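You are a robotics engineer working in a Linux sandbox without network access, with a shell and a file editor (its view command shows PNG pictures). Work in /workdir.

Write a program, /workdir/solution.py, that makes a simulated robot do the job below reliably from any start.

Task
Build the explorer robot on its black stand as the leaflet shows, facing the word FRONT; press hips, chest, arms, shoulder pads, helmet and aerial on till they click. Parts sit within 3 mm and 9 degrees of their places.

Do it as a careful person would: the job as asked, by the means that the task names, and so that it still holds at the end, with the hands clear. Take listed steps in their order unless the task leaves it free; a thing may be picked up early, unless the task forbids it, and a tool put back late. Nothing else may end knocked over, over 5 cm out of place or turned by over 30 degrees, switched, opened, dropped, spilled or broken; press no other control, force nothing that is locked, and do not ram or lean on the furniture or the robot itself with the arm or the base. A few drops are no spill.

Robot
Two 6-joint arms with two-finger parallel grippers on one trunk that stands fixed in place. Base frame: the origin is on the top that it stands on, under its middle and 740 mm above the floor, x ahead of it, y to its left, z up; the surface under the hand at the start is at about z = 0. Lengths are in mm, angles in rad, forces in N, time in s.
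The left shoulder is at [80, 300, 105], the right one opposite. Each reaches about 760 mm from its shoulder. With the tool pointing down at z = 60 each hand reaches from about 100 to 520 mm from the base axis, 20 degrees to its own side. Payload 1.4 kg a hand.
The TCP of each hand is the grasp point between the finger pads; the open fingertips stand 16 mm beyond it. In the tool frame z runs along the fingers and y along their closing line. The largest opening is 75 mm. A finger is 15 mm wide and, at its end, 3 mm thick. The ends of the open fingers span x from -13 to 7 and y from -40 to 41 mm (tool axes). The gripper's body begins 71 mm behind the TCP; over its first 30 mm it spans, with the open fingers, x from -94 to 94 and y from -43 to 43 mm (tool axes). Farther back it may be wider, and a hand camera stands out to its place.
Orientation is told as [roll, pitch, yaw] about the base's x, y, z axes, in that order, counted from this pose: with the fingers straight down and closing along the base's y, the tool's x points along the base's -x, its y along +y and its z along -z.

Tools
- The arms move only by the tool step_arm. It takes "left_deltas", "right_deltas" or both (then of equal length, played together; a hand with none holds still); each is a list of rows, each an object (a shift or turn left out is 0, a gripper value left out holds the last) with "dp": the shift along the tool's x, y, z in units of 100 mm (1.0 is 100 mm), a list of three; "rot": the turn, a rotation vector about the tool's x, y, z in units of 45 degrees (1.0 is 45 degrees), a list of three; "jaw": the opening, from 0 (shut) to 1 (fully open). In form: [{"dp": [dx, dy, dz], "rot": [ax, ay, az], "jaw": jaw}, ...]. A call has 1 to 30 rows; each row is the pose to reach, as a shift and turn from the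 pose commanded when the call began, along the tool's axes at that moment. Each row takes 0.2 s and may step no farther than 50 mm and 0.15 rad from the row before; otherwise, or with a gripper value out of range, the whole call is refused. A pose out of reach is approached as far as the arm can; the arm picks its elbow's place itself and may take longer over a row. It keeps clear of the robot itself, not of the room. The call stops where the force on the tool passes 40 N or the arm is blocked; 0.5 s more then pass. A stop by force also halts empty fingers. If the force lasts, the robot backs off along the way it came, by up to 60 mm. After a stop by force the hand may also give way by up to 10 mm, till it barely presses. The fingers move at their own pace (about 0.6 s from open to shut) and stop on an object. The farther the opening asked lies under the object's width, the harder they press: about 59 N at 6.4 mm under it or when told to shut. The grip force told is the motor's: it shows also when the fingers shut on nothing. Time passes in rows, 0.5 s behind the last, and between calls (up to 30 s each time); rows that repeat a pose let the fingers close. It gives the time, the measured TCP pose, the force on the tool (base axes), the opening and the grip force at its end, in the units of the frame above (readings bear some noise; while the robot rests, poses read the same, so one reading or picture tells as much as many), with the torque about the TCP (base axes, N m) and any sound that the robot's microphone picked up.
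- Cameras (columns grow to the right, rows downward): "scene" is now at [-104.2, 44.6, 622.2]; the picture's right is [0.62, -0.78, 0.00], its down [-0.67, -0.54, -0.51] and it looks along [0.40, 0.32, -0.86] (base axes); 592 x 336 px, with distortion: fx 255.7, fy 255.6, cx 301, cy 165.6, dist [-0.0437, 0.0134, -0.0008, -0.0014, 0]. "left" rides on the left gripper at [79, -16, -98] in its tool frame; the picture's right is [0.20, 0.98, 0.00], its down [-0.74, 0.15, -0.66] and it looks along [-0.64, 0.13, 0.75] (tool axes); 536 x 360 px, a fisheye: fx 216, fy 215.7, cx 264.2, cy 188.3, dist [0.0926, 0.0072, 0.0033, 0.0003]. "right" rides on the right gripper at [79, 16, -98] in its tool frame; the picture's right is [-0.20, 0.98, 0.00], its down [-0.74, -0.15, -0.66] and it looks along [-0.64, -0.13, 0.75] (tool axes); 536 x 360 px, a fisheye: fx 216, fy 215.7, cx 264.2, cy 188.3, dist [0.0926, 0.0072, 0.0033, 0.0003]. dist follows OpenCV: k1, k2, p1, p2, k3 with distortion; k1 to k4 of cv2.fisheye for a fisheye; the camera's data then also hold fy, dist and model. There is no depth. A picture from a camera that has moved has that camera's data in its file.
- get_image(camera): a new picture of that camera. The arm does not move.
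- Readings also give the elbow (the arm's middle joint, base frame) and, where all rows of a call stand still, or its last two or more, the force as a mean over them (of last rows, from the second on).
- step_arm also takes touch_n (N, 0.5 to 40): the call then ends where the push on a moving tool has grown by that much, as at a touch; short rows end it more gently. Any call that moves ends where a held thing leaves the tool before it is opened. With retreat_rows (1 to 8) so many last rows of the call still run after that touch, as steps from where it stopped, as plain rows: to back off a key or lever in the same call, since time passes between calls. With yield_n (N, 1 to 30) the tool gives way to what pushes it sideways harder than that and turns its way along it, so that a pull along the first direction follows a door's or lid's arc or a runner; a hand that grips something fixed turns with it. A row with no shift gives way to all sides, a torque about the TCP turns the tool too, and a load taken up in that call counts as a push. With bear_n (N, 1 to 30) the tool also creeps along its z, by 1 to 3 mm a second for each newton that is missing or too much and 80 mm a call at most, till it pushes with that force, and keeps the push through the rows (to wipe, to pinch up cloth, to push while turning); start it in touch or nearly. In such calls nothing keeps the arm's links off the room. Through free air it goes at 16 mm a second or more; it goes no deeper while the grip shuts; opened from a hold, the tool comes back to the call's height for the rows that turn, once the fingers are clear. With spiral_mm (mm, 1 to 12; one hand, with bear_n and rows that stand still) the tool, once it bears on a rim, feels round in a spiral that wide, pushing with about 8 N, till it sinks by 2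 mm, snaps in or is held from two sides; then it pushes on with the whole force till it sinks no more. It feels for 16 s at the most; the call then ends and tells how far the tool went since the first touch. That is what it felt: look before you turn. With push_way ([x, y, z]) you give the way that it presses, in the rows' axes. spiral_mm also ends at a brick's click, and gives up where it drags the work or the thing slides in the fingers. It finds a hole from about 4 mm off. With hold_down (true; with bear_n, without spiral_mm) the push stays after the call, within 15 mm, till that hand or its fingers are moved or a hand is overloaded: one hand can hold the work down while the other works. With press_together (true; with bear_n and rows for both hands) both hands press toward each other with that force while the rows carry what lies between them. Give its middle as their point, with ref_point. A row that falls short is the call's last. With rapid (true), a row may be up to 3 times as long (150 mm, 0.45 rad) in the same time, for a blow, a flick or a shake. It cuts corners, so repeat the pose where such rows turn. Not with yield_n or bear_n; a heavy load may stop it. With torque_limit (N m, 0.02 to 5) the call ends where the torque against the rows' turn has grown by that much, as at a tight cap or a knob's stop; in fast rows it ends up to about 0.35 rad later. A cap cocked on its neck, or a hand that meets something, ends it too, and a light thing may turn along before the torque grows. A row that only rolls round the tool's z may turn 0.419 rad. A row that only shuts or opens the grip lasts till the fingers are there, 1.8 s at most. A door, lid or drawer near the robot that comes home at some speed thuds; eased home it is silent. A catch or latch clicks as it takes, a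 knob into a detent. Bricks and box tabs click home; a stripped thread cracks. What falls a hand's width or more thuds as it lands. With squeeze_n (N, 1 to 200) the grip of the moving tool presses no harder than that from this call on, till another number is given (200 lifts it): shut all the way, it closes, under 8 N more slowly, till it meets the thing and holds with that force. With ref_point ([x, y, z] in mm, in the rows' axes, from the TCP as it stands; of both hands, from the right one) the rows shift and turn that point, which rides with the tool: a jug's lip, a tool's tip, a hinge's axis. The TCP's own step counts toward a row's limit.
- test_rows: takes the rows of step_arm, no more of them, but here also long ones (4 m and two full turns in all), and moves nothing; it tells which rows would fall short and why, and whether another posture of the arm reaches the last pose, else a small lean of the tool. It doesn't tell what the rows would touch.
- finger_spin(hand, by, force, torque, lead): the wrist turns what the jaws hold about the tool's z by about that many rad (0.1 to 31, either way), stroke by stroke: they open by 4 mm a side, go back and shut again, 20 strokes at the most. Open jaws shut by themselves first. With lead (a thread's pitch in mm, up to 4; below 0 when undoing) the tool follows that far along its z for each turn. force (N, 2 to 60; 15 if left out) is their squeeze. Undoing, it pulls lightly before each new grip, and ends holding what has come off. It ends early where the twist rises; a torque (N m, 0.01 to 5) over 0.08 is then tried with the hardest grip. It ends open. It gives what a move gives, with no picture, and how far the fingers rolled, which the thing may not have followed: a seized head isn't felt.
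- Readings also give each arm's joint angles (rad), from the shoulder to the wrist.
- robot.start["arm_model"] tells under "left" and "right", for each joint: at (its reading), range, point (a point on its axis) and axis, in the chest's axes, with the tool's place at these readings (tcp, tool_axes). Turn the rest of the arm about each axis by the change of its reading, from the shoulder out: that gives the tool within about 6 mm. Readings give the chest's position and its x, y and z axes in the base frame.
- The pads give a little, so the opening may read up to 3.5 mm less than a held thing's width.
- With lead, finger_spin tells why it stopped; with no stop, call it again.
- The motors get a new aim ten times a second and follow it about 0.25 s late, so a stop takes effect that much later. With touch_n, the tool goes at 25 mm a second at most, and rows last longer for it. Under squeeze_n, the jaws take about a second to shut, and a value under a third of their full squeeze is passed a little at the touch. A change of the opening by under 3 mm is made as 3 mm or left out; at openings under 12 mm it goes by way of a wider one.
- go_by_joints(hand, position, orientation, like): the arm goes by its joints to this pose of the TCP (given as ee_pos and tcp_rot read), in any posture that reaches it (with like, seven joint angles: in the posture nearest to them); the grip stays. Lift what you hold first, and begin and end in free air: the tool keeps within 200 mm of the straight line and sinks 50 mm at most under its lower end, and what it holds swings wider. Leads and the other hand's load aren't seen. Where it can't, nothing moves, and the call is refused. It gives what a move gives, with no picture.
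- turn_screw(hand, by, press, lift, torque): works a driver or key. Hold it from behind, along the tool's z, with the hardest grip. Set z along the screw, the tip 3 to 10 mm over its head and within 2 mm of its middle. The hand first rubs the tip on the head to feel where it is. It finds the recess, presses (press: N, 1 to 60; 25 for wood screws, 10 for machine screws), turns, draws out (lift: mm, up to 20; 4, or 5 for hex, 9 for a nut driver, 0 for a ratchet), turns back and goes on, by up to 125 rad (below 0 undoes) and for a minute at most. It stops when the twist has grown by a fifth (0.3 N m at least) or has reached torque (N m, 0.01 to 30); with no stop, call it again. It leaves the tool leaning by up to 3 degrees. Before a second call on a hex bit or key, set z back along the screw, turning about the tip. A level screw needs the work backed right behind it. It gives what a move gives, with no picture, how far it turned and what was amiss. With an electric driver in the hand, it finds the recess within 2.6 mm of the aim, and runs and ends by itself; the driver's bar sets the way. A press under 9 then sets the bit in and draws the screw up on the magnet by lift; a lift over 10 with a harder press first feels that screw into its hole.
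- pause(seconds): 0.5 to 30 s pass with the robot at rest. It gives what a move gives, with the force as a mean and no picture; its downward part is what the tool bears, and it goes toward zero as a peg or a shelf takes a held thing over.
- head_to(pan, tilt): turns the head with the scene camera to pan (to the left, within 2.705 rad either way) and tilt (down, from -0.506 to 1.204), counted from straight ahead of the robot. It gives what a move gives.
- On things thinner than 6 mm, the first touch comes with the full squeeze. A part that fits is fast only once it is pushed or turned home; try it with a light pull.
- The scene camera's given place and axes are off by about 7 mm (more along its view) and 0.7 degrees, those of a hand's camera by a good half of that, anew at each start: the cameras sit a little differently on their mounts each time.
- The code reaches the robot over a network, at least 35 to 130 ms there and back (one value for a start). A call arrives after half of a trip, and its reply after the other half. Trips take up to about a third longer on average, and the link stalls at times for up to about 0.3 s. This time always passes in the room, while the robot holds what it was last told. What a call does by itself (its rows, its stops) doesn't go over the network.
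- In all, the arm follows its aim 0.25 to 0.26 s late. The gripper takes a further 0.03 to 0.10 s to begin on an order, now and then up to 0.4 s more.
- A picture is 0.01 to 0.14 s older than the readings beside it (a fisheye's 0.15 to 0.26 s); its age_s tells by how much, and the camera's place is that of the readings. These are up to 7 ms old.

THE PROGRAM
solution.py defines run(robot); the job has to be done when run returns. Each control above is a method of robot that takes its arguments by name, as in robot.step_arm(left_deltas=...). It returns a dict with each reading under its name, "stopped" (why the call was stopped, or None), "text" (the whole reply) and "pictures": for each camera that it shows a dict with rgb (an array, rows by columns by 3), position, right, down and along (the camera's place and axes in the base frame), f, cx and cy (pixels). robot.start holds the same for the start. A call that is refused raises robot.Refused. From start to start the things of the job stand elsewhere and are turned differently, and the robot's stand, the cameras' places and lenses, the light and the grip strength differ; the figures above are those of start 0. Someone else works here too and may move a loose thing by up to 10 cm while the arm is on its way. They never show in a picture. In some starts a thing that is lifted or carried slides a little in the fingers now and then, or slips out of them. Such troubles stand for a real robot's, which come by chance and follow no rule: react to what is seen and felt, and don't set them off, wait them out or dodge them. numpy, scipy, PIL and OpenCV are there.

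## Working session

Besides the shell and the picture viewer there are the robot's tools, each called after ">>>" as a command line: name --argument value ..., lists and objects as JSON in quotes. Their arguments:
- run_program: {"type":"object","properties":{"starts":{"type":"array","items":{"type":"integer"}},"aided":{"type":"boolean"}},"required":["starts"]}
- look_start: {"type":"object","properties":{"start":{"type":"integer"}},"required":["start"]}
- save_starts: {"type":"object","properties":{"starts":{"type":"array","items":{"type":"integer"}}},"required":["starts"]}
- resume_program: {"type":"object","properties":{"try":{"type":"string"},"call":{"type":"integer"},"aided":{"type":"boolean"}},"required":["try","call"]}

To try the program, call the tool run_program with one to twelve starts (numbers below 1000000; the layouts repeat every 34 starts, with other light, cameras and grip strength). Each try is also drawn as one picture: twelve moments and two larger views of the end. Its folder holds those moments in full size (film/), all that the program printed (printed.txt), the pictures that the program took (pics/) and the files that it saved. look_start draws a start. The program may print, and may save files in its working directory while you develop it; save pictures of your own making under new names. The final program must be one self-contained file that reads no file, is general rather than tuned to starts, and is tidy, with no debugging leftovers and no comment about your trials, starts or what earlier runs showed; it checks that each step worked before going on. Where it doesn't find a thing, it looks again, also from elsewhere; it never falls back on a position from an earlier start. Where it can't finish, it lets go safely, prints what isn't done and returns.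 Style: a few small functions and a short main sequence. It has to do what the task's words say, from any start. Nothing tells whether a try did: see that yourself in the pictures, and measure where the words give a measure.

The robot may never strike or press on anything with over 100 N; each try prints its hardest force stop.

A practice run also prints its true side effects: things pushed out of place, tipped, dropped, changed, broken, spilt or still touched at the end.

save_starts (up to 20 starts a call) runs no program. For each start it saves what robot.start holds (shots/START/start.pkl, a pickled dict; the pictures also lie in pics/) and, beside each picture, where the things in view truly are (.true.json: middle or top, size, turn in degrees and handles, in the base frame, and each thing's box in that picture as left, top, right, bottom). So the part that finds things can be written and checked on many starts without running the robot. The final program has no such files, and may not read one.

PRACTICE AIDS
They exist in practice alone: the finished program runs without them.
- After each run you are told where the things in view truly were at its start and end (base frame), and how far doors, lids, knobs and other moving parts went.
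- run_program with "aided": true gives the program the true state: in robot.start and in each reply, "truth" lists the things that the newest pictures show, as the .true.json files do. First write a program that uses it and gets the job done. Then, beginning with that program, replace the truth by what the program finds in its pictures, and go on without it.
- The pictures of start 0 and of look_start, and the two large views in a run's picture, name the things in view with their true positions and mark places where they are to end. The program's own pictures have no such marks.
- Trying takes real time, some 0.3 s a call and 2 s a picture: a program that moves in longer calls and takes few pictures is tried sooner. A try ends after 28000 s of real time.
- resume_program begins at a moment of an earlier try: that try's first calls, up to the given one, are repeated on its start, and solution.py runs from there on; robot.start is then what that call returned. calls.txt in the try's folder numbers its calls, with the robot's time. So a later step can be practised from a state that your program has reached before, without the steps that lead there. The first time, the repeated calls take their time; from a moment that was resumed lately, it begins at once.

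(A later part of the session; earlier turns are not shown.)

```bash
cd /workdir; cat job.py
```

```text
from planner import *

class Handler(Planner):
    """Picking parts up, putting them down, and bringing them within easy reach."""

    def measure(self, thing, span=6):
        """Fits a thing that stands about where it is thought to, or has tipped over there, in a new picture; tells if it is there."""
        pic, was = self.look(), thing.pose
        others = self.near(thing, [pic])
        views = [View(pic, others)]
        quality = settle_any_way(thing, views, others, span)
        if quality < .16 and self.on_table(thing):
            twin, better = match([thing.kind], thing.middle, views, others, 12, True)
            note("  other rest", quality, better, twin and twin.pose[2, :3])
            if better > max(1.6 * quality, .12):
                thing.pose, quality = twin.pose, better
        note("  seen", thing.kind.name, quality, difference(thing.pose, was) * [1, 1, 1, 57, 57, 57])
        if thing.kind.round:
            thing.pose = thing.pose @ pose(rz(rotvec(inv(thing.pose) @ was)[2]))
        thing.pose = thing.pose if quality > .025 else was
        return quality > .025

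    def approach(self, thing, planner):
        """Brings the open hand before a thing and measures it from there, till the plan holds for where it truly is."""
        for _ in range(3):
            plan, was = planner(), thing.pose
            if not plan:
                raise Trouble(f"there is no way to grip the {thing.kind.name}")
            note("  plan", plan.cost, "w", plan.width, "lean", np.degrees(np.arctan2(-plan.before[2, 0], -plan.before[2, 2])))
            self.doing = [was @ plan.first]
            self.travel(plan.before, plan.opening)
            if not self.measure(thing) or self.stale:
                raise Trouble(f"the {thing.kind.name} or a part near it is not where it was")
            if np.abs(difference(thing.pose, was) / [5, 5, 5, .15, .15, .15]).max() < 1:
                return plan
        raise Trouble(f"the {thing.kind.name} cannot be measured")

    def grip(self, thing, planner):
        arm, plan = self.arm, self.approach(thing, planner)
        self.doing = [thing.pose @ plan.first, plan.goal @ plan.last]
        arm.slide(self.doing[0])
        arm.jaw(plan.width - 7)
        if not arm.holds() or abs(arm.width + 1 - plan.width) > 3.5:
            raise Trouble(f"the grip on the {thing.kind.name} is wrong")
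        pic = self.look()
        was, y = thing.pose, unit(pic.tool[:3, 1] * [1, 1, 0])
        info, ahead = thing.freedom.copy(), np.cross(y, Z)
        info[:3, :3] += 8 * np.outer(ahead, ahead)
        thing.pose = pose(p=y * ((pic.tool - was @ plan.first)[:3, 3] @ y)) @ was
        thing.pose, share, _ = refine(thing.shape, thing.pose, [pic], info, self.near(thing, [pic]))
        self.held, self.in_hand = thing, inv(pic.tool) @ thing.pose @ plan.first @ inv(plan.last)
        note("  gripped", arm.width - plan.width, "share", share, "in hand", difference(self.in_hand, inv(plan.last)) * [1, 1, 1, 57, 57, 57])
        return plan

    def lift(self):
        self.arm.rise(45 if self.held.pose[2, 3] > 2 and self.held.upright else 25)

    def fit_held(self, pic):
        """Measures anew where the held part lies in the hand; it may have slid down or swung between the fingers.

        How far off it is cannot be seen well, so that stays as it was gripped."""
        shape, T = self.held.shape, pic.tool @ self.in_hand
        self.held.pose, others, hinge = T, self.near(self.held, [pic]), pic.tool[:3, 1]
        grip, ray = inv(self.in_hand)[:3, 3], unit(pic.tool[:3, 3] - pic.pose[:3, 3])
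        firm = np.diag([1, 1, 1, 1e5, 1e5, 1e5])
        firm[:3, :3] += 200 * np.outer(ray, ray)
        loose = firm.copy()
        loose[3:, 3:] -= (1e5 - 50) * np.outer(hinge, hinge)
        U, share, _ = refine(shape, T, [pic], firm, others, grip)
        V = search(shape, T, [pic], np.array([np.r_[np.cross(ray, hinge), 0 * Z], np.r_[0 * Z, hinge]]), (10, .25), others, pic.tool[:3, 3], 12)
        V, better, _ = refine(shape, V, [pic], loose, others, grip)
        if better > 1.3 * share:
            note("  SLID", share, better, difference(V, T) * [1, 1, 1, 57, 57, 57])
            U, share = V, better
        self.held.pose, self.in_hand = U, inv(pic.tool) @ U
        pic.blockers = pic.blockers + [(shape, U)]
        if share < .08:
            raise Trouble(f"the {self.held.kind.name} has shifted in the hand")
        return share

    def let_go(self, T, opening):
        arm, thing = self.arm, self.held
        thing.pose, self.held = T, None
        arm.send([arm.aim] * 2, opening)
        self.draw_back(thing)

    def draw_back(self, *touched):
        arm = self.arm
        for need in (1.4, 0, -2):
            out = way_out(arm, arm.tool(), arm.width, self.obstacles(*touched * (need < 1)), need)
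            if out is not None:
                return arm.slide(out)
        arm.follow(np.linspace(arm.q, way_clear(arm, self.obstacles()), 6)[1:])

    def put_down(self, goal, opening, rest):
        self.arm.slide(lifted(goal, -1.5) @ inv(self.in_hand), 4)
        self.let_go(rest, opening)

    def move(self, thing, goal, rest):
        plan = self.grip(thing, lambda: self.plan_move(thing, goal))
        self.lift()
        self.travel(lifted(goal, 18) @ inv(self.in_hand))
        self.fit_held(self.look())
        self.put_down(goal, plan.ending, rest)
        if not self.measure(thing):
            raise Trouble(f"the {thing.kind.name} does not stand where it was put")

    def set_aside(self):
        """Puts the held part down wherever that is easiest."""
        thing, G = self.held, inv(self.in_hand)
        places = self.places(thing) or self.places(Thing(thing.kind, pose(rx(1))))
        for k in np.argsort(comfort(self.arm, np.reshape(places, (-1, 4, 4)) @ G))[:60]:
            access = self.access(thing, places[k], G, self.arm.width)
            if access:
                self.travel(lifted(places[k], 18) @ G)
                return self.put_down(places[k], access[1], places[k])
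        raise Trouble(f"there is no place for the {thing.kind.name}")

    def inspect(self, thing):
        """Finds a thing anew from near by; gives it as it now is."""
        kind, was = thing.kind, set(self.things) - {thing}
        self.take_stock(self.look_at(thing.middle), True, [thing])
        found = [t for t in self.all(kind) if t not in was]
        if not found:
            raise Trouble(f"the {kind.name} is not where it was")
        return found[0]

    def drag(self, thing):
        """Draws a thing nearer by a pinch, and finds it again."""
        arm, thing = self.arm, self.inspect(thing)
        plan = self.pinch(thing, 25)
        if not plan:
            raise Trouble(f"the {thing.kind.name} is out of reach")
        first, last = self.doing = thing.pose @ plan.first, thing.pose @ plan.last
        self.travel(plan.before, plan.opening)
        self.look()
        if self.stale:
            raise Trouble(f"the {thing.kind.name} or a part near it is not where it was")
        arm.slide(first, 6)
        arm.jaw(0)
        note("  pinch", thing.kind.name, plan.cost, "tilt", first[2, 1], "tip z", apply(first, FINGERTIP)[2], plan.width, arm.width, "by", np.linalg.norm((last - first)[:3, 3]),
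             "miss", apply(arm.tool(), FINGERTIP) - apply(first, FINGERTIP))
        if arm.holds():
            arm.slide(lifted(last, 5))
            arm.slide(last)
            thing.pose = last @ inv(plan.first)
        else:
            arm.shunned.append(first)
        arm.jaw(plan.opening)
        self.draw_back(thing)
        self.inspect(thing)

    def look_at(self, place):
        """Two pictures of a place, from the left and from the right."""
        (azimuth, radius), pics = self.bearing(place), []
        for side in (-1, 1):
            for _ in range(200):
                shift, back, up, lean = self.dice.uniform((3, 10, 20, 0), (14, 130, 140, 45))
                T = self.arm.cal.trunk() @ about_base(azimuth + side * shift, max(radius - back, 130), place[2] + up, lean)
                q = self.arm.joints(T)
                if (margin(q) > .05 and q[2] > .4 and unit(apply(inv(T @ LENS), place))[2] > .85
                        and clearance(self.arm, q, OPEN, self.obstacles(), far=26) > 25):
                    self.travel(T, OPEN)
                    pics.append(self.look())
                    break
        return pics

    def fetch(self, thing, limit=120, depth=0):
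        """One move that helps to get a thing to a handy place: its own, or that of a part in the way. Tells if there was one."""
        plan = self.way_to(thing)
        blocker = None if plan or depth > 2 else self.blocker(thing)
        if blocker and self.fetch(blocker, depth=depth + 1):
            return True
        plan = plan or self.way_to(thing, 25)
        if plan and plan.goal is None:
            self.drag(thing)
        elif plan and (plan := self.plan_regrasp(thing, limit)):
            self.move(thing, plan.goal, plan.rest)
        return bool(plan)

    def look_ahead(self):
        """Once the legs are on, fetches the far parts before the growing figure stands in the arm's way."""
        step = len(self.built)
        for kind, *_ in STEPS[step + 1:] if step > 5 else ():
            for _ in range(8):
                far = [t for t in self.loose() if t.kind is kind and self.radius(t) > 470 and (
                    self.turn_of(t) > 9 and (step > 8 or self.way_to(t, 10)) or not self.imagined(step + 1, t, True).way_to(t, 10))]
                if not (far and self.fetch(far[0])):
                    break

class Job(Handler):
    """Mounting the parts, step by step."""

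    def level(self, seat):
        """Where the held part's mouth is, from its place on the figure."""
        return apply(inv(seat.at()) @ self.arm.tool() @ self.in_hand, seat.kind.mouth) - seat.kind.mouth

    def sight(self, seat):
        """Measures the held part and the part that takes it in one picture."""
        support, pic = seat.support, self.look()
        share = self.fit_held(pic)
        was = support.pose
        support.pose, share2, _ = refine(support.shape, was, [pic], np.diag([10, 10, 30, 1e7, 1e7, 1e3]), self.near(support, [pic]))
        support.pose[2, 3] = was[2, 3]
        note("  S", share, share2, difference(support.pose, was)[[0, 1, 5]] * [1, 1, 57], "at", self.level(seat) - [0, 0, seat.entry],
             "rot", rotvec(inv(seat.at()) @ self.arm.tool() @ self.in_hand) * 57)
        if share2 < .05:
            support.pose = was
            raise Trouble(f"the {support.kind.name} is not where it was")

    def engage(self, seat, ahead, aside):
        """Sets the held part down just short of its place and slides it outward till it drops in. Tells if it did."""
        arm, kind, entry, out = self.arm, seat.kind, seat.entry, self.arm.outward()
        side, sunk = np.cross(Z, out), lambda: entry - self.level(seat)[2]
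        start = lambda: pose(p=(ahead - 3) * out + aside * side) @ seat.at(entry) @ kind.lean
        arm.slide(lifted(start(), 6) @ inv(self.in_hand), 5)
        self.sight(seat)
        point = apply(self.in_hand, kind.mouth)
        landing = apply(start(), kind.mouth) - apply(arm.tool(), point)
        arm.steer(point, landing + np.vstack([np.linspace(3 * Z, -5 * Z, 5), np.linspace(0 * out, 7.5 * out, 13) - 6.5 * Z]))
        first = self.level(seat) - [0, 0, entry]
        arm.steer(point, np.outer(np.sin(np.arange(1, 9) * np.pi / 3), 2 * side) - np.linspace(3 * Z, min(9, entry + 1 - sunk()) * Z, 8))
        note("  engaged", first, self.level(seat) - [0, 0, entry], np.array(arm.reply["left_wrist_force"]))
        if sunk() > 4:
            self.sight(seat)
        return sunk() > 4

    def thread(self, seat):
        """Carries the held part to its peg or hole and gets it started there."""
        self.lift()
        self.travel(seat.at(seat.entry + 20) @ seat.kind.lean @ inv(self.in_hand))
        self.sight(seat)
        for ahead, aside in (0, 0), (0, 0), (0, -1.3), (0, 1.3), (-3, 0), (3, 0), (0, -2.5), (0, 2.5):
            if self.engage(seat, ahead, aside):
                return
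            self.arm.rise(seat.entry + 8 - self.level(seat)[2], 4)
        raise Trouble(f"the {seat.kind.name} does not find its place")

    def press(self, seat):
        """Presses the held part down, harder and harder, till it clicks.

        A push on a shoulder aims between the legs, also while it eases, so as not to lever the hips off."""
        arm, aside = self.arm, np.sign(seat.offset[0])
        base, point = arm.aim.copy(), apply(self.in_hand, seat.kind.mouth)
        for force in (10, 14, 17, 20, 22, 24, 26, 29, 32, 36, 39, 42) if aside else (12, 38, 44) if seat.kind in (HIPS, CHEST) else (10, 16, 22, 26, 30, 36):
            inward = -min(.45 * force, 10.5) * aside * seat.at()[:3, 0]
            arm.push(base, point, inward - force * Z)
            if self.clicked():
                break
        note("  press", force, self.level(seat), np.array(arm.reply["left_wrist_force"]), arm.snaps, arm.pops, "rot", rotvec(inv(seat.at()) @ self.arm.tool() @ self.in_hand) * 57)
        arm.push(base, point, .8 * inward - 7 * Z)
        arm.send([base] * 2)

    def clicked(self):
        """Whether a click has been heard in the present step, if one is due."""
        return not self.seat().click or self.arm.snaps > self.snaps_before

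    def unclicked(self):
        """How many joints, up to that of the present step, are not heard to be home."""
        return max(0, sum(step[-1] for step in STEPS[:len(self.built) + 1]) - self.arm.snaps + self.arm.pops)

    def mount(self, thing, seat):
        arm, started = self.arm, seat.height_of(thing) is not None
        plan = self.grip(thing, lambda: self.plan_mount(thing, seat))
        if not started:
            self.thread(seat)
        top = min(self.level(seat)[2], seat.entry - 7)
        for height in np.linspace(top, plan.ending, int(abs(top - plan.ending) / 40) + 2)[1:]:
            arm.slide(pose(p=-.8 * arm.outward()) @ seat.at(height) @ inv(self.in_hand), 6)
            note("  down", self.level(seat), np.array(arm.reply["left_wrist_force"]), "rot", rotvec(inv(seat.at()) @ self.arm.tool() @ self.in_hand) * 57)
        if seat.click:
            self.press(seat)
        self.let_go(seat.at(), plan.width + 8)
        self.check(thing, seat)

    def check(self, thing, seat):
        """Looks whether a part sits in its place; if so, the step is done."""
        pic = self.look()
        others = self.near(thing, [pic])
        T = search(thing.shape, seat.at(), [pic], np.eye(6)[[2]], [12], others, steps=12)
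        T, share, _ = refine(thing.shape, T, [pic], np.diag([3, 3, .1, 1e4, 1e4, 30]), others)
        off = difference(T, seat.at())
        note("  mounted", share, off * [1, 1, 1, 57, 57, 57])
        low = off[2] < 2.5 + 2 * (seat.click + self.unclicked())
        thing.pose = seat.at(0 if low else off[2]) @ pose(rz(off[5] * (not thing.kind.round)))
        if share < .08 or not low or not self.clicked():
            raise Trouble(f"the {thing.kind.name} is not home")
        self.built.append(thing)

    def build(self):
        """Mounts the next part, fetching it first if it cannot be mounted from where it is."""
        self.look_ahead()
        for limit in (12, 16, 16, 20, 30, 30, 30, 30):
            seat = self.seat()
            parts = [t for t in self.loose() if t.kind is seat.kind]
            started = [t for t in parts if seat.height_of(t) is not None]
            options = [(self.plan_mount(t, seat, 30), t) for t in started or parts]
            if not options:
                raise Trouble(f"no {seat.kind.name} is to be seen")
            plan, thing = min(options, key=lambda o: o[0].cost if o[0] else 99 - o[1].upright)
            if plan and (started or plan.cost < limit or not self.fetch(thing, 2 * plan.cost)):
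                return self.mount(thing, seat)
            if not plan and (started or not self.fetch(thing)):
                break
        raise Trouble(f"the {seat.kind.name} cannot be brought to its place")

    def free_hand(self):
        """Puts down what the hand holds, and takes the hand away from things."""
        arm, thing = self.arm, self.held
        if thing and arm.holds():
            thing.pose = arm.tool() @ self.in_hand
            if self.seat().height_of(thing) is None:
                arm.rise(20)
                return self.set_aside()
            return self.let_go(thing.pose, arm.width + 9)
        if thing:
            self.things.remove(thing)
            self.held = None
        if clearance(arm, arm.q, arm.width, self.obstacles(), far=16) < 15:
            arm.jaw(max(arm.opening, arm.width + 12))
            self.draw_back(*self.loose())

    def recover(self):
        """Frees the hand and looks at everything anew, the place of the next part too."""
        self.free_hand()
        if not self.all(STAND):
            self.survey([])
        if not self.all(STAND):
            raise Trouble("the stand is not to be seen")
        seat = self.seat()
        self.survey(self.look_at(apply(seat.at(seat.entry / 2), seat.kind.shape.middle)))
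        for thing in self.all(seat.kind):
            if thing not in self.built and (seat.height_of(thing) or 9) < 2.5 and self.clicked():
                thing.pose = seat.at()
                return self.built.append(thing)

    def complete(self, step):
        """Does one step of the leaflet, trying again after any trouble. Tells whether it is done."""
        self.snaps_before, self.arm.shunned = self.arm.snaps, []
        for attempt in range(10):
            try:
                self.doing = []
                if attempt or self.stale or self.missing():
                    self.recover()
                if len(self.built) == step:
                    self.build()
                return True
            except Trouble as trouble:
                print(f"step {step + 1}: {trouble}")
                self.arm.shunned += self.doing
        return False

    def leave(self):
        """Lets go, takes the hand well clear, and tells what is not done."""
        for place in SURVEY[[7, 0, 6]]:
            with suppress(Trouble):
                self.free_hand()
                self.travel(self.arm.cal.trunk() @ about_base(*place), OPEN)
                break
        undone = [step[0].name for step in STEPS[len(self.built):]]
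        if undone:
            print("not mounted:", ", ".join(undone))
        elif self.unclicked():
            print("not done: a joint has come apart and has not been heard to click again")
        else:
            print("the explorer robot is built")

def run(robot):
    job = Job(robot)
    job.first_survey()
    for step in range(len(STEPS)):
        if not job.complete(step):
            break
    job.leave()
```

```bash
cd /workdir; cat arm.py; cat parts.py
```

```text
from scene import *

STIFFNESS = np.array([90, 90, 90, 10, 10, 10]) * 1e3
OPEN = 75.0

class Trouble(Exception):
    """A step went wrong in a way that calls for a fresh look."""

def friction(q):
    """How far each joint trails its command; it grows with the weight that the joint bears."""
    return np.array([.0035, .001, .002, .009, .009, .01]) + np.abs(weight_lever(q)) * [0, 4.6e-5, 4.4e-5, 7e-5, 7e-5, 0]

def between(A, B, step=8.0):
    """Poses on the straight way from A (left out) to B."""
    d = difference(B, A)
    n = int(max(np.linalg.norm(d[:3]) / step, np.linalg.norm(d[3:]) * 150 / step)) + 1
    return [shifted(A, d * k / n) for k in range(1, n + 1)]

def raised(q, height):
    """Joint angles with the tool brought up to a height, leaning as it must."""
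    goal = np.r_[fk(q)[:2, 3], height]
    for _ in range(12 if height > fk(q)[2, 3] else 0):
        J, e = jac(q), goal - fk(q)[:3, 3]
        free = np.diag(np.clip(np.minimum(q - LIMITS[:, 0], LIMITS[:, 1] - q) * 4 - .3, .01, 1))
        A = np.vstack([J[:3], J[3:] * 40]) @ free
        d = free @ np.linalg.solve(A.T @ A + 300 * np.eye(6), A.T @ np.r_[e * 40 / max(40, np.linalg.norm(e)), 0, 0, 0])
        q = np.clip(q + d, LIMITS[:, 0] + .05, LIMITS[:, 1] - .05)
    return q

class Arm:
    """The left arm: moves in joint space with its friction allowed for, and knows from the mat where it truly is."""

    def __init__(self, robot):
        self.robot, self.mat, self.fix = robot, None, np.eye(4)
        self.snaps, self.pops, self.shunned = 0, 0, []
        self.read(robot.start)
        self.cal = Calibration(inv(read_pose(robot.start)) @ Picture(robot.start["pictures"]["left"]).told)
        self.opening, self.side, self.sag = OPEN, np.zeros(6), np.array([0, 0, .005, -.002, 0, 0])
        self.take_over()

    def listen(self, reply):
        """Counts the clicks of joints that go home, and the pops of those that come apart."""
        heard = reply.get("heard") or ""
        self.snaps, self.pops = self.snaps + heard.count("snap"), self.pops + heard.count("pop")
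        return reply

    def read(self, reply):
        self.reply, self.q, self.width = self.listen(reply), ik(read_pose(reply)), reply["left_width"]
        if np.isnan(self.q).any():
            self.q = np.delete(reply["left_joint angles"], 2)

    def take_over(self):
        """Makes the present pose the commanded one, so that later rows count from a known pose."""
        self.aim = self.q.copy()
        T = fk(self.aim)
        with suppress(self.robot.Refused):
            self.read(self.robot.go_by_joints(hand="left", position=T[:3, 3].tolist(),
                                              orientation=Rot.from_matrix(T[:3, :3] @ DOWN).as_euler("xyz").tolist()))

    def send(self, aims, opening=None):
        """Commands joint angles, one row each."""
        rows = [self.aim]
        for aim in aims:
            aim, last = np.clip(aim, LIMITS[:, 0] + .003, LIMITS[:, 1] - .003), rows[-1]
            for n in range(1, 99):
                poses = [fk(last + (aim - last) * k / n) for k in range(n + 1)]
                steps = np.array([difference(a, b) for a, b in zip(poses, poses[1:])])
                if np.linalg.norm(steps[:, :3], axis=1).max() < 48 and np.linalg.norm(steps[:, 3:], axis=1).max() < .145:
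                    break
            rows += [last + (aim - last) * k / n for k in range(1, n + 1)]
        self.opening = self.opening if opening is None else float(np.clip(opening, 0, OPEN))
        for first in range(1, len(rows), 30):
            part = rows[first:first + 30]
            deltas = [inv(fk(self.aim)) @ fk(q) for q in part]
            self.read(self.robot.step_arm(left_deltas=[
                {"dp": (D[:3, 3] / 100).tolist(), "rot": (rotvec(D) * 4 / np.pi).tolist(), "jaw": self.opening / OPEN} for D in deltas]))
            self.aim = part[-1]
            why = self.reply["stopped"] or ("reach" in self.reply["text"] and "a pose was out of reach")
            if why:
                self.take_over()
                raise Trouble(why)

    def follow(self, path, opening=None, rest=2, driven=1):
        """Runs through joint angles, the command of each driven joint ahead of it by the friction."""
        aims, last = [], self.q
        for q in path:
            self.side = np.clip(self.side + (q - last) / .002, -1, 1)
            aims.append(q + self.side * friction(q) * driven - self.sag); last = q
        self.send(aims + aims[-1:] * rest, opening)

    def tool(self, q=None):
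        return self.fix @ self.cal.tool(self.q if q is None else q, self.side * .01)

    def joints(self, T):
        return self.cal.joints(inv(self.fix) @ T, self.side * .01)

    def slide(self, T, step=8.0, **how):
        """Moves the tool straight to T."""
        path = [self.joints(U) for U in between(self.tool(), T, step)]
        if min(margin(q) for q in path) <= 0:
            raise Trouble("a straight move is out of reach")
        self.follow(path, **how)

    def rise(self, height, step=8.0):
        """Lifts the tool straight up; where the arm cannot do so, it leans as it must."""
        T = lifted(self.tool(), height)
        if margin(self.joints(T)) > .02 and self.joints(T)[2] > .36:
            return self.slide(T, step)
        self.follow([raised(self.q, fk(self.q)[2, 3] + height * k / 4) for k in range(1, 5)])

    def slack(self):
        """The command under which every joint stays where it is, in the middle of its friction."""
        return self.q - self.sag

    def steer(self, point, shifts):
        """Carries a point of the tool through small shifts, by the shoulder and two wrist joints alone."""
        driven = np.array([0, 1, 0, 1, 1, 0])
        J = self.cal.trunk()[:3, :3] @ jac(self.q, point)[:3] * driven
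        self.follow(self.q + np.array(shifts) @ np.linalg.pinv(J).T, driven=driven)

    def outward(self):
        """The level direction from the arm's base to its hand."""
        return unit((self.tool()[:3, 3] - apply(self.cal.trunk(), BASE)) * [1, 1, 0])

    def push(self, base, point, force):
        """Commands the arm beyond base by as much as it takes to bear on a point with this force."""
        self.send([base + jac(self.q, point)[:3].T @ (force @ self.cal.trunk()[:3, :3]) / STIFFNESS] * 2)

    def jaw(self, opening):
        self.send([self.slack()] * 2, opening)

    def dislike(self, poses):
        """A cost for tool poses like those that have just gone wrong."""
        return sum((4 * np.exp(-(((poses - T) * [6, 6, 6, .03]) ** 2).sum((1, 2)) / 4) for T in self.shunned), np.zeros(len(poses)))

    def holds(self):
        return self.reply["left_gripper_force"] > 15 and self.width > self.opening + 1.5

    def snap(self):
        """A picture with the arm's state."""
        pic = Picture(self.listen(self.robot.get_image(camera="left"))["pictures"]["left"])
        pic.q, pic.push, pic.width, pic.grid = self.q, self.side * .01, self.width, None
        return pic

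    def expect(self, pic):
        return self.cal.camera(pic.q, self.cal.terms(pic.q, pic.push))[0]

    def set_pose(self, pic, C):
        pic.pose, pic.tool = C, C @ inv(self.cal.mount())
        pic.blockers = [(gripper(round(pic.width) + 1), pic.tool)]
        tint(pic, self.mat_colour)

    def calibrate(self, pics):
        """Learns the arm's errors from a round of pictures, the surest first. Gives those whose pose the grid told."""
        seed = max(pics, key=lambda pic: len(ridges(pic)[0]))
        self.mat = find_mat(seed, self.expect(seed))
        self.mat_colour = np.median(np.vstack([pic.rgb[matmask(pic) > 0] for pic in pics]), 0)
        left, done = list(pics), []
        while left:
            for pic in left:
                pic.grid = pic.grid or grid_pose(pic, self.expect(pic), self.mat)
            options = [(unwrap(self.cal, pic, self.mat), pic) for pic in left if pic.grid and (done or pic is seed)]
            options = [(lead, C, pic) for (C, misfit, lead), pic in options if misfit < 100]
            if not options:
                break
            _, C, pic = max(options, key=lambda o: o[0])
            pic.pose = C
            self.cal.learn(pic.q, pic.push, C, pic.grid[1])
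            left.remove(pic); done.append(pic)
        self.fit_fingers(pics)
        for pic in done:
            self.set_pose(pic, pic.pose)
        return done

    def look(self):
        """A picture whose pose is taken from the mat's grid where that shows, which also improves the calibration."""
        pic = self.snap()
        C = self.expect(pic)
        pic.grid = grid_pose(pic, C, self.mat)
        if pic.grid:
            U, misfit, lead = unwrap(self.cal, pic, self.mat)
            pic.info = misfit, lead
            if misfit < 150 and lead > 15:
                cov = pic.grid[1]
                C = shifted(U, cov @ np.linalg.solve(cov + 4 * NOISE, difference(C, U)))
                self.cal.learn(pic.q, pic.push, U, cov)
        self.set_pose(pic, C)
        self.fix = pic.tool @ inv(self.cal.tool(pic.q, pic.push))
        return pic

    def fit_fingers(self, pics):
        """Finds where the camera truly sits on the hand from the fingers in its pictures."""
        views = []
        for pic in pics:
            view = copy.copy(pic); view.pose, view.blockers, view.tints = self.cal.mount0, (), None
            view.own = Shape(*finger_solids(max(pic.width, .1), 4)); views.append(view)
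        T = np.eye(4)
        for span in (12, 4):
            T = search(views[0].own, T, views, np.eye(6)[:3], [span] * 3)
        T, share, _ = refine(views[0].own, T, views, np.diag([.01] * 3 + [3e5] * 3))
        self.cal.pin_mount(inv(T) @ self.cal.mount0)
        return share
from fit import *

RACK_FLOOR = 4.0
SLANT = [unit(X + Y), unit(X - Y)]

class Kind:
    """A sort of part: its shape, and where it can be gripped as (point, closing axis, width, drawback)."""

    def __init__(self, name, solids, grips=(), turns=1, mouth=0, lean=0):
        self.name, self.shape, self.grips, self.turns = name, Shape(*solids), grips, turns
        self.mouth, self.round = np.array([0, 0, mouth]), turns > 4
        self.lean = moved(np.eye(4), np.r_[0, 0, 0, 0, lean, 0], self.mouth)
        self.spins = [pose(rz(2 * np.pi * k / turns)) for k in range(turns)]
        self.paints = np.setdiff1d(self.shape.paint, [HOLE])

    @cached_property
    def inside(self):
        """Points that fill the part."""
        points = np.random.default_rng(0).uniform(self.shape.low, self.shape.high, (20000, 3))
        return points[self.shape.gap(np.eye(4), points) < 0]

    @cached_property
    def centre(self):
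        return self.inside.mean(0) * ([0, 0, 1] if self.round else 1)

    def tilted(self, T, axis):
        """The part, resting at T, tilted about an axis by most of what would tip it over."""
        poses = [moved(T, np.r_[0 * Z, axis * a], apply(T, self.centre)) for a in np.radians(range(0, 72, 3))]
        rises = [-apply(U, self.shape.points)[:, 2].min() for U in poses]
        k = int(.75 * np.argmax(np.diff(rises, append=-9) < 0))
        return lifted(poses[k], rises[k])

    @cached_property
    def rests(self):
        """The poses in which it can lie on the table, each with how far it may tip from there."""
        shape, centre, found = self.shape, self.centre, []
        for normal in ConvexHull(shape.points).equations[:, :3]:
            R = Rot.align_vectors([-Z], [normal])[0].as_matrix()
            points = (shape.points - centre) @ R.T
            height = -points[:, 2].min()
            foot = ConvexHull(points[points[:, 2] < .4 - height, :2], qhull_options="QJ")
            lean = -foot.equations[:, 2].max() / height
            if lean > .02:
                found.append((-lean, len(found), pose(R, (0, 0, height) - R @ centre * Z)))
        rests = []
        for lean, _, T in sorted(found):
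            if all(T[2, :3] @ S[:3, :3] @ U[2, :3] < .965 for U, _ in rests for S in self.spins):
                rests.append((T, -lean))
        return rests

class Thing:
    def __init__(self, kind, T):
        self.kind, self.shape, self.pose = kind, kind.shape, T

    @property
    def middle(self):
        return apply(self.pose, self.shape.middle)

    @property
    def upright(self):
        return self.pose[2, 2] > .97

    @property
    def freedom(self):
        """How firmly a fit is held to the thing's pose: one that lies, or stands in a hole, may lean."""
        return STANDING if self.upright and self.pose[2, 3] < 2 else LEANING

def socket(z, width):
    return "hole", block(z, z + .05, width, width)

def bore(z, width, **at):
    return "hole", rod(z, z + .05, width, **at)

def arm_kind(name, s):
    x = s * 18.2
    return Kind(name, [("white", block(63, 75, 17, 16.6, x=s * .5)), ("white", block(18, 75, 18, 18, 1.4, x=x)),
                       ("white", block(0, 18, 20, 45, 3.3, x=x, y=-11.5)), ("grey", block(0, 22, 20, 20, 2.6, x=x, y=-44)),
                       socket(75, 7.9), bore(22, 8.6, x=x, y=-44)],
                [((s * 6, 0, 68), Y, 18, 0), ((x, 0, 62), Y, 18, 1), ((s * 9.6, 0, 69), X, 35, 1), ((x, 0, 40), Y, 18, 4)], mouth=63, lean=-s * .06)

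BOOT = Kind("boot", [("purple", block(0, 8.8, 28, 44, 3, y=-4) + ring(16, 24, 26, 2.5, y=1)),
                     ("grey", block(0, 4.8, 22, 9.3, 2, y=-29.4) + ring(8.8, 22, 3.2, 1.5, y=-27.8)), socket(16, 10.3)],
            [((0, 0, 7), X, 28, 0), ((0, -8, 6), Y, 52, 8)])
KNEE = [(s * w / 2, y, z) for z, w, out in ((24, 9, -15), (33, 17.5, -20.6), (43.6, 12.4, -15.7)) for y in (out, -11.5) for s in (-1, 1)]
SHIN = Kind("shin", [("white", ring(0, 28, 29, 4) + ring(15.5, 28, 31, 4, y=1) + ring(44, 22.3, 23.4, 3.2)), ("purple", KNEE), socket(44, 10.3)],
            [((0, 0, 14), X, 28, 0), ((0, 1, 12), Y, 31, 6)])
THIGH = Kind("thigh", [("grey", ring(0, 22, 22, 4) + ring(18, 26, 26, 4) + ring(36, 22, 22, 4)), socket(36, 10.3)],
             [((0, 0, 18), X, 26, 0), ((0, 0, 18), Y, 26, 0)], 4)
HIPS = Kind("hips", [("white", block(0, 12, 68, 28, 4) + ring(20, 58.5, 26.4, 4)), ("white", peg(20, 50, 11.6, 2.5)),
                     ("orange", block(2, 16.5, 15.6, 6, y=-14.6))],
            [((0, -1.8, 10), Y, 31.6, 0), ((0, 0, 33), X, 11.6, 1), ((0, 0, 33), Y, 11.6, 1)])
WAIST = Kind("waist", [("black", ring(0, 30, 22, 4) + ring(8, 34, 26, 4) + ring(16, 30, 22, 4)), socket(16, 12.3)],
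             [((0, 0, 8), X, 34, 0), ((0, 0, 8), Y, 26, 0)], 2)
CHEST = Kind("chest", [("purple", ring(0, 45.5, 30, 4) + ring(26, 60, 36, 5, y=-1) + ring(46, 56, 30, 5)), ("grey", peg(46, 58, 9.6, 2.4)),
                       ("white", block(20, 35.5, 23.5, 6, y=-18.1)), ("grey", block(6, 12, 24, 28, y=30)), ("grey", peg(12, 24.5, 7.2, 2.5, y=32.3))]
             + [("grey", solid) for s in (-1, 1) for solid in (block(14, 30, 19, 20, x=s * 36.8), peg(30, 53.7, 7.1, 2.4, x=s * 39))],
             [((0, -2, 30), Y, 38, 0), ((0, 0, 53), X, 9.6, 3), ((0, 0, 53), Y, 9.6, 3), ((38, 0, 24), Y, 20, 6), ((-38, 0, 24), Y, 20, 6),
              ((0, 34, 9), X, 24, 6), ((0, 0, 5), X, 51, 8)])
RIGHT_ARM, LEFT_ARM = arm_kind("right arm", -1), arm_kind("left arm", 1)
PAD = Kind("shoulder pad", [("orange", block(0, 10, 20, 28, 3) + ring(16, 14.3, 18.5, 3))], [((0, 0, 7), X, 20, 0), ((0, 0, 7), Y, 28, 0)], 2)
BACKPACK = Kind("backpack", [("grey", block(0, 22, 59, 24, 4)), bore(22, 16.8, x=18), bore(22, 16.8, x=-18)],
                [((0, 0, 14), X, 59, 0), ((0, 0, 14), Y, 24, 0), ((0, 6, 16), X, 59, 1), ((0, -6, 16), X, 59, 1)], 2)
TANK = Kind("tank", [("blue", disc(0, 13.5) + rod(1.3, 36.2, 16) + disc(42.2, 9.2)), ("grey", rod(42.2, 46, 5))], [((0, 0, 32), X, 16, 0), ((0, 0, 23), Z, 46, 6)], 24)
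HELMET = Kind("helmet", [("white", ring(0, 24.3, 24.3, 4.3) + block(8, 23, 32, 30, 4.7) + ring(30, 22.4, 22.4, 4.4)), ("white", peg(30, 38.4, 6.1, 2)),
                         ("visor", block(11.2, 20, 22, 5, y=-14.6))],
              [((0, 0, 15), X, 32, 0), ((0, -1, 15), Y, 32, 0)] + [((0, 0, 15), axis, 37.2, 4) for axis in SLANT])
RODS = [[(s * x, y, z) for x, z in ((8.2, 7.6), (5.6, 10), (23.9, 24.8), (21.3, 27.4)) for y in (-2.1, 2.1)] for s in (-1, 1)]
AERIAL = Kind("aerial", [("orange", block(0, 13.6, 16, 16, 2))] + [("orange", solid) for solid in RODS],
              [((0, 0, 8), Y, 16, 0), ((0, 0, 14.5), Y, 16, 1), ((0, 0, 24.8), X, 47.8, 12)], 2)
FLAG = Kind("flag", [("grey", rod(0, 88, 8)), ("green", [(x, y, z) for y in (-.5, .5) for x, z in ((4, 63), (4, 86), (32, 74.5))])],
            [((0, 0, 48), rz(a) @ X, 8, 0) for a in np.radians(range(0, 180, 15))])
LANTERN = Kind("lantern", [("black", rod(0, 26.7, 7.8)), ("yellow", rod(26.7, 44, 14)), ("yellow", disc(44, 14) + rod(52.4, 57, 22))],
               [((0, 0, 36), X, 14, 1), ((0, 0, 55), X, 22, 0)], 24)
STAND = Kind("stand", [("black", ring(0, 132, 96, 17, y=-4) + ring(16, 124.4, 88.4, 15, y=-4))] + [("grey", peg(16, 124.2, 9.5, 3, x=x)) for x in (-21, 21)])
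LEAFLET = Kind("leaflet", [("white", [(x, y, z) for x in (-210, 210) for y, z in ((-96, 0), (96, 0), (50, 265), (45, 265))])])
RACK = Kind("rack", [("black", block(0, 20, 28, 96, 3)), bore(20, 9.4, y=32), bore(20, 9.4, y=-32)], turns=2)

# The leaflet's steps: the part's kind, the step that carries it (None: the stand), its seat on that,
# how far above the seat it begins to engage, and whether it clicks.
STEPS = [(BOOT, None, (-21, 0, 16), 108, False), (BOOT, None, (21, 0, 16), 108, False),
         (SHIN, None, (-21, 0, 32), 92, False), (SHIN, None, (21, 0, 32), 92, False),
         (THIGH, None, (-21, 0, 76), 48, False), (THIGH, None, (21, 0, 76), 48, False),
         (HIPS, None, (0, 0, 112.5), 11.7, True), (WAIST, 6, (0, 0, 19.6), 30.4, False), (CHEST, 6, (0, 0, 36), 14, True),
         (RIGHT_ARM, 8, (-39, 0, -32), 22.7, True), (LEFT_ARM, 8, (39, 0, -32), 22.7, True),
         (PAD, 8, (-39, 0, 43), 10.7, True), (PAD, 8, (39, 0, 43), 10.7, True),
         (BACKPACK, 8, (0, 32.3, 12), 12.5, False), (TANK, 13, (-18, 0, 6), 16, False), (TANK, 13, (18, 0, 6), 16, False),
         (HELMET, 8, (0, 0, 46), 12, True), (AERIAL, 16, (0, 0, 30), 8.4, True),
         (FLAG, 9, (-18.2, -44, 4), 18, False), (LANTERN, 10, (18.2, -44, 4), 18, False)]
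```

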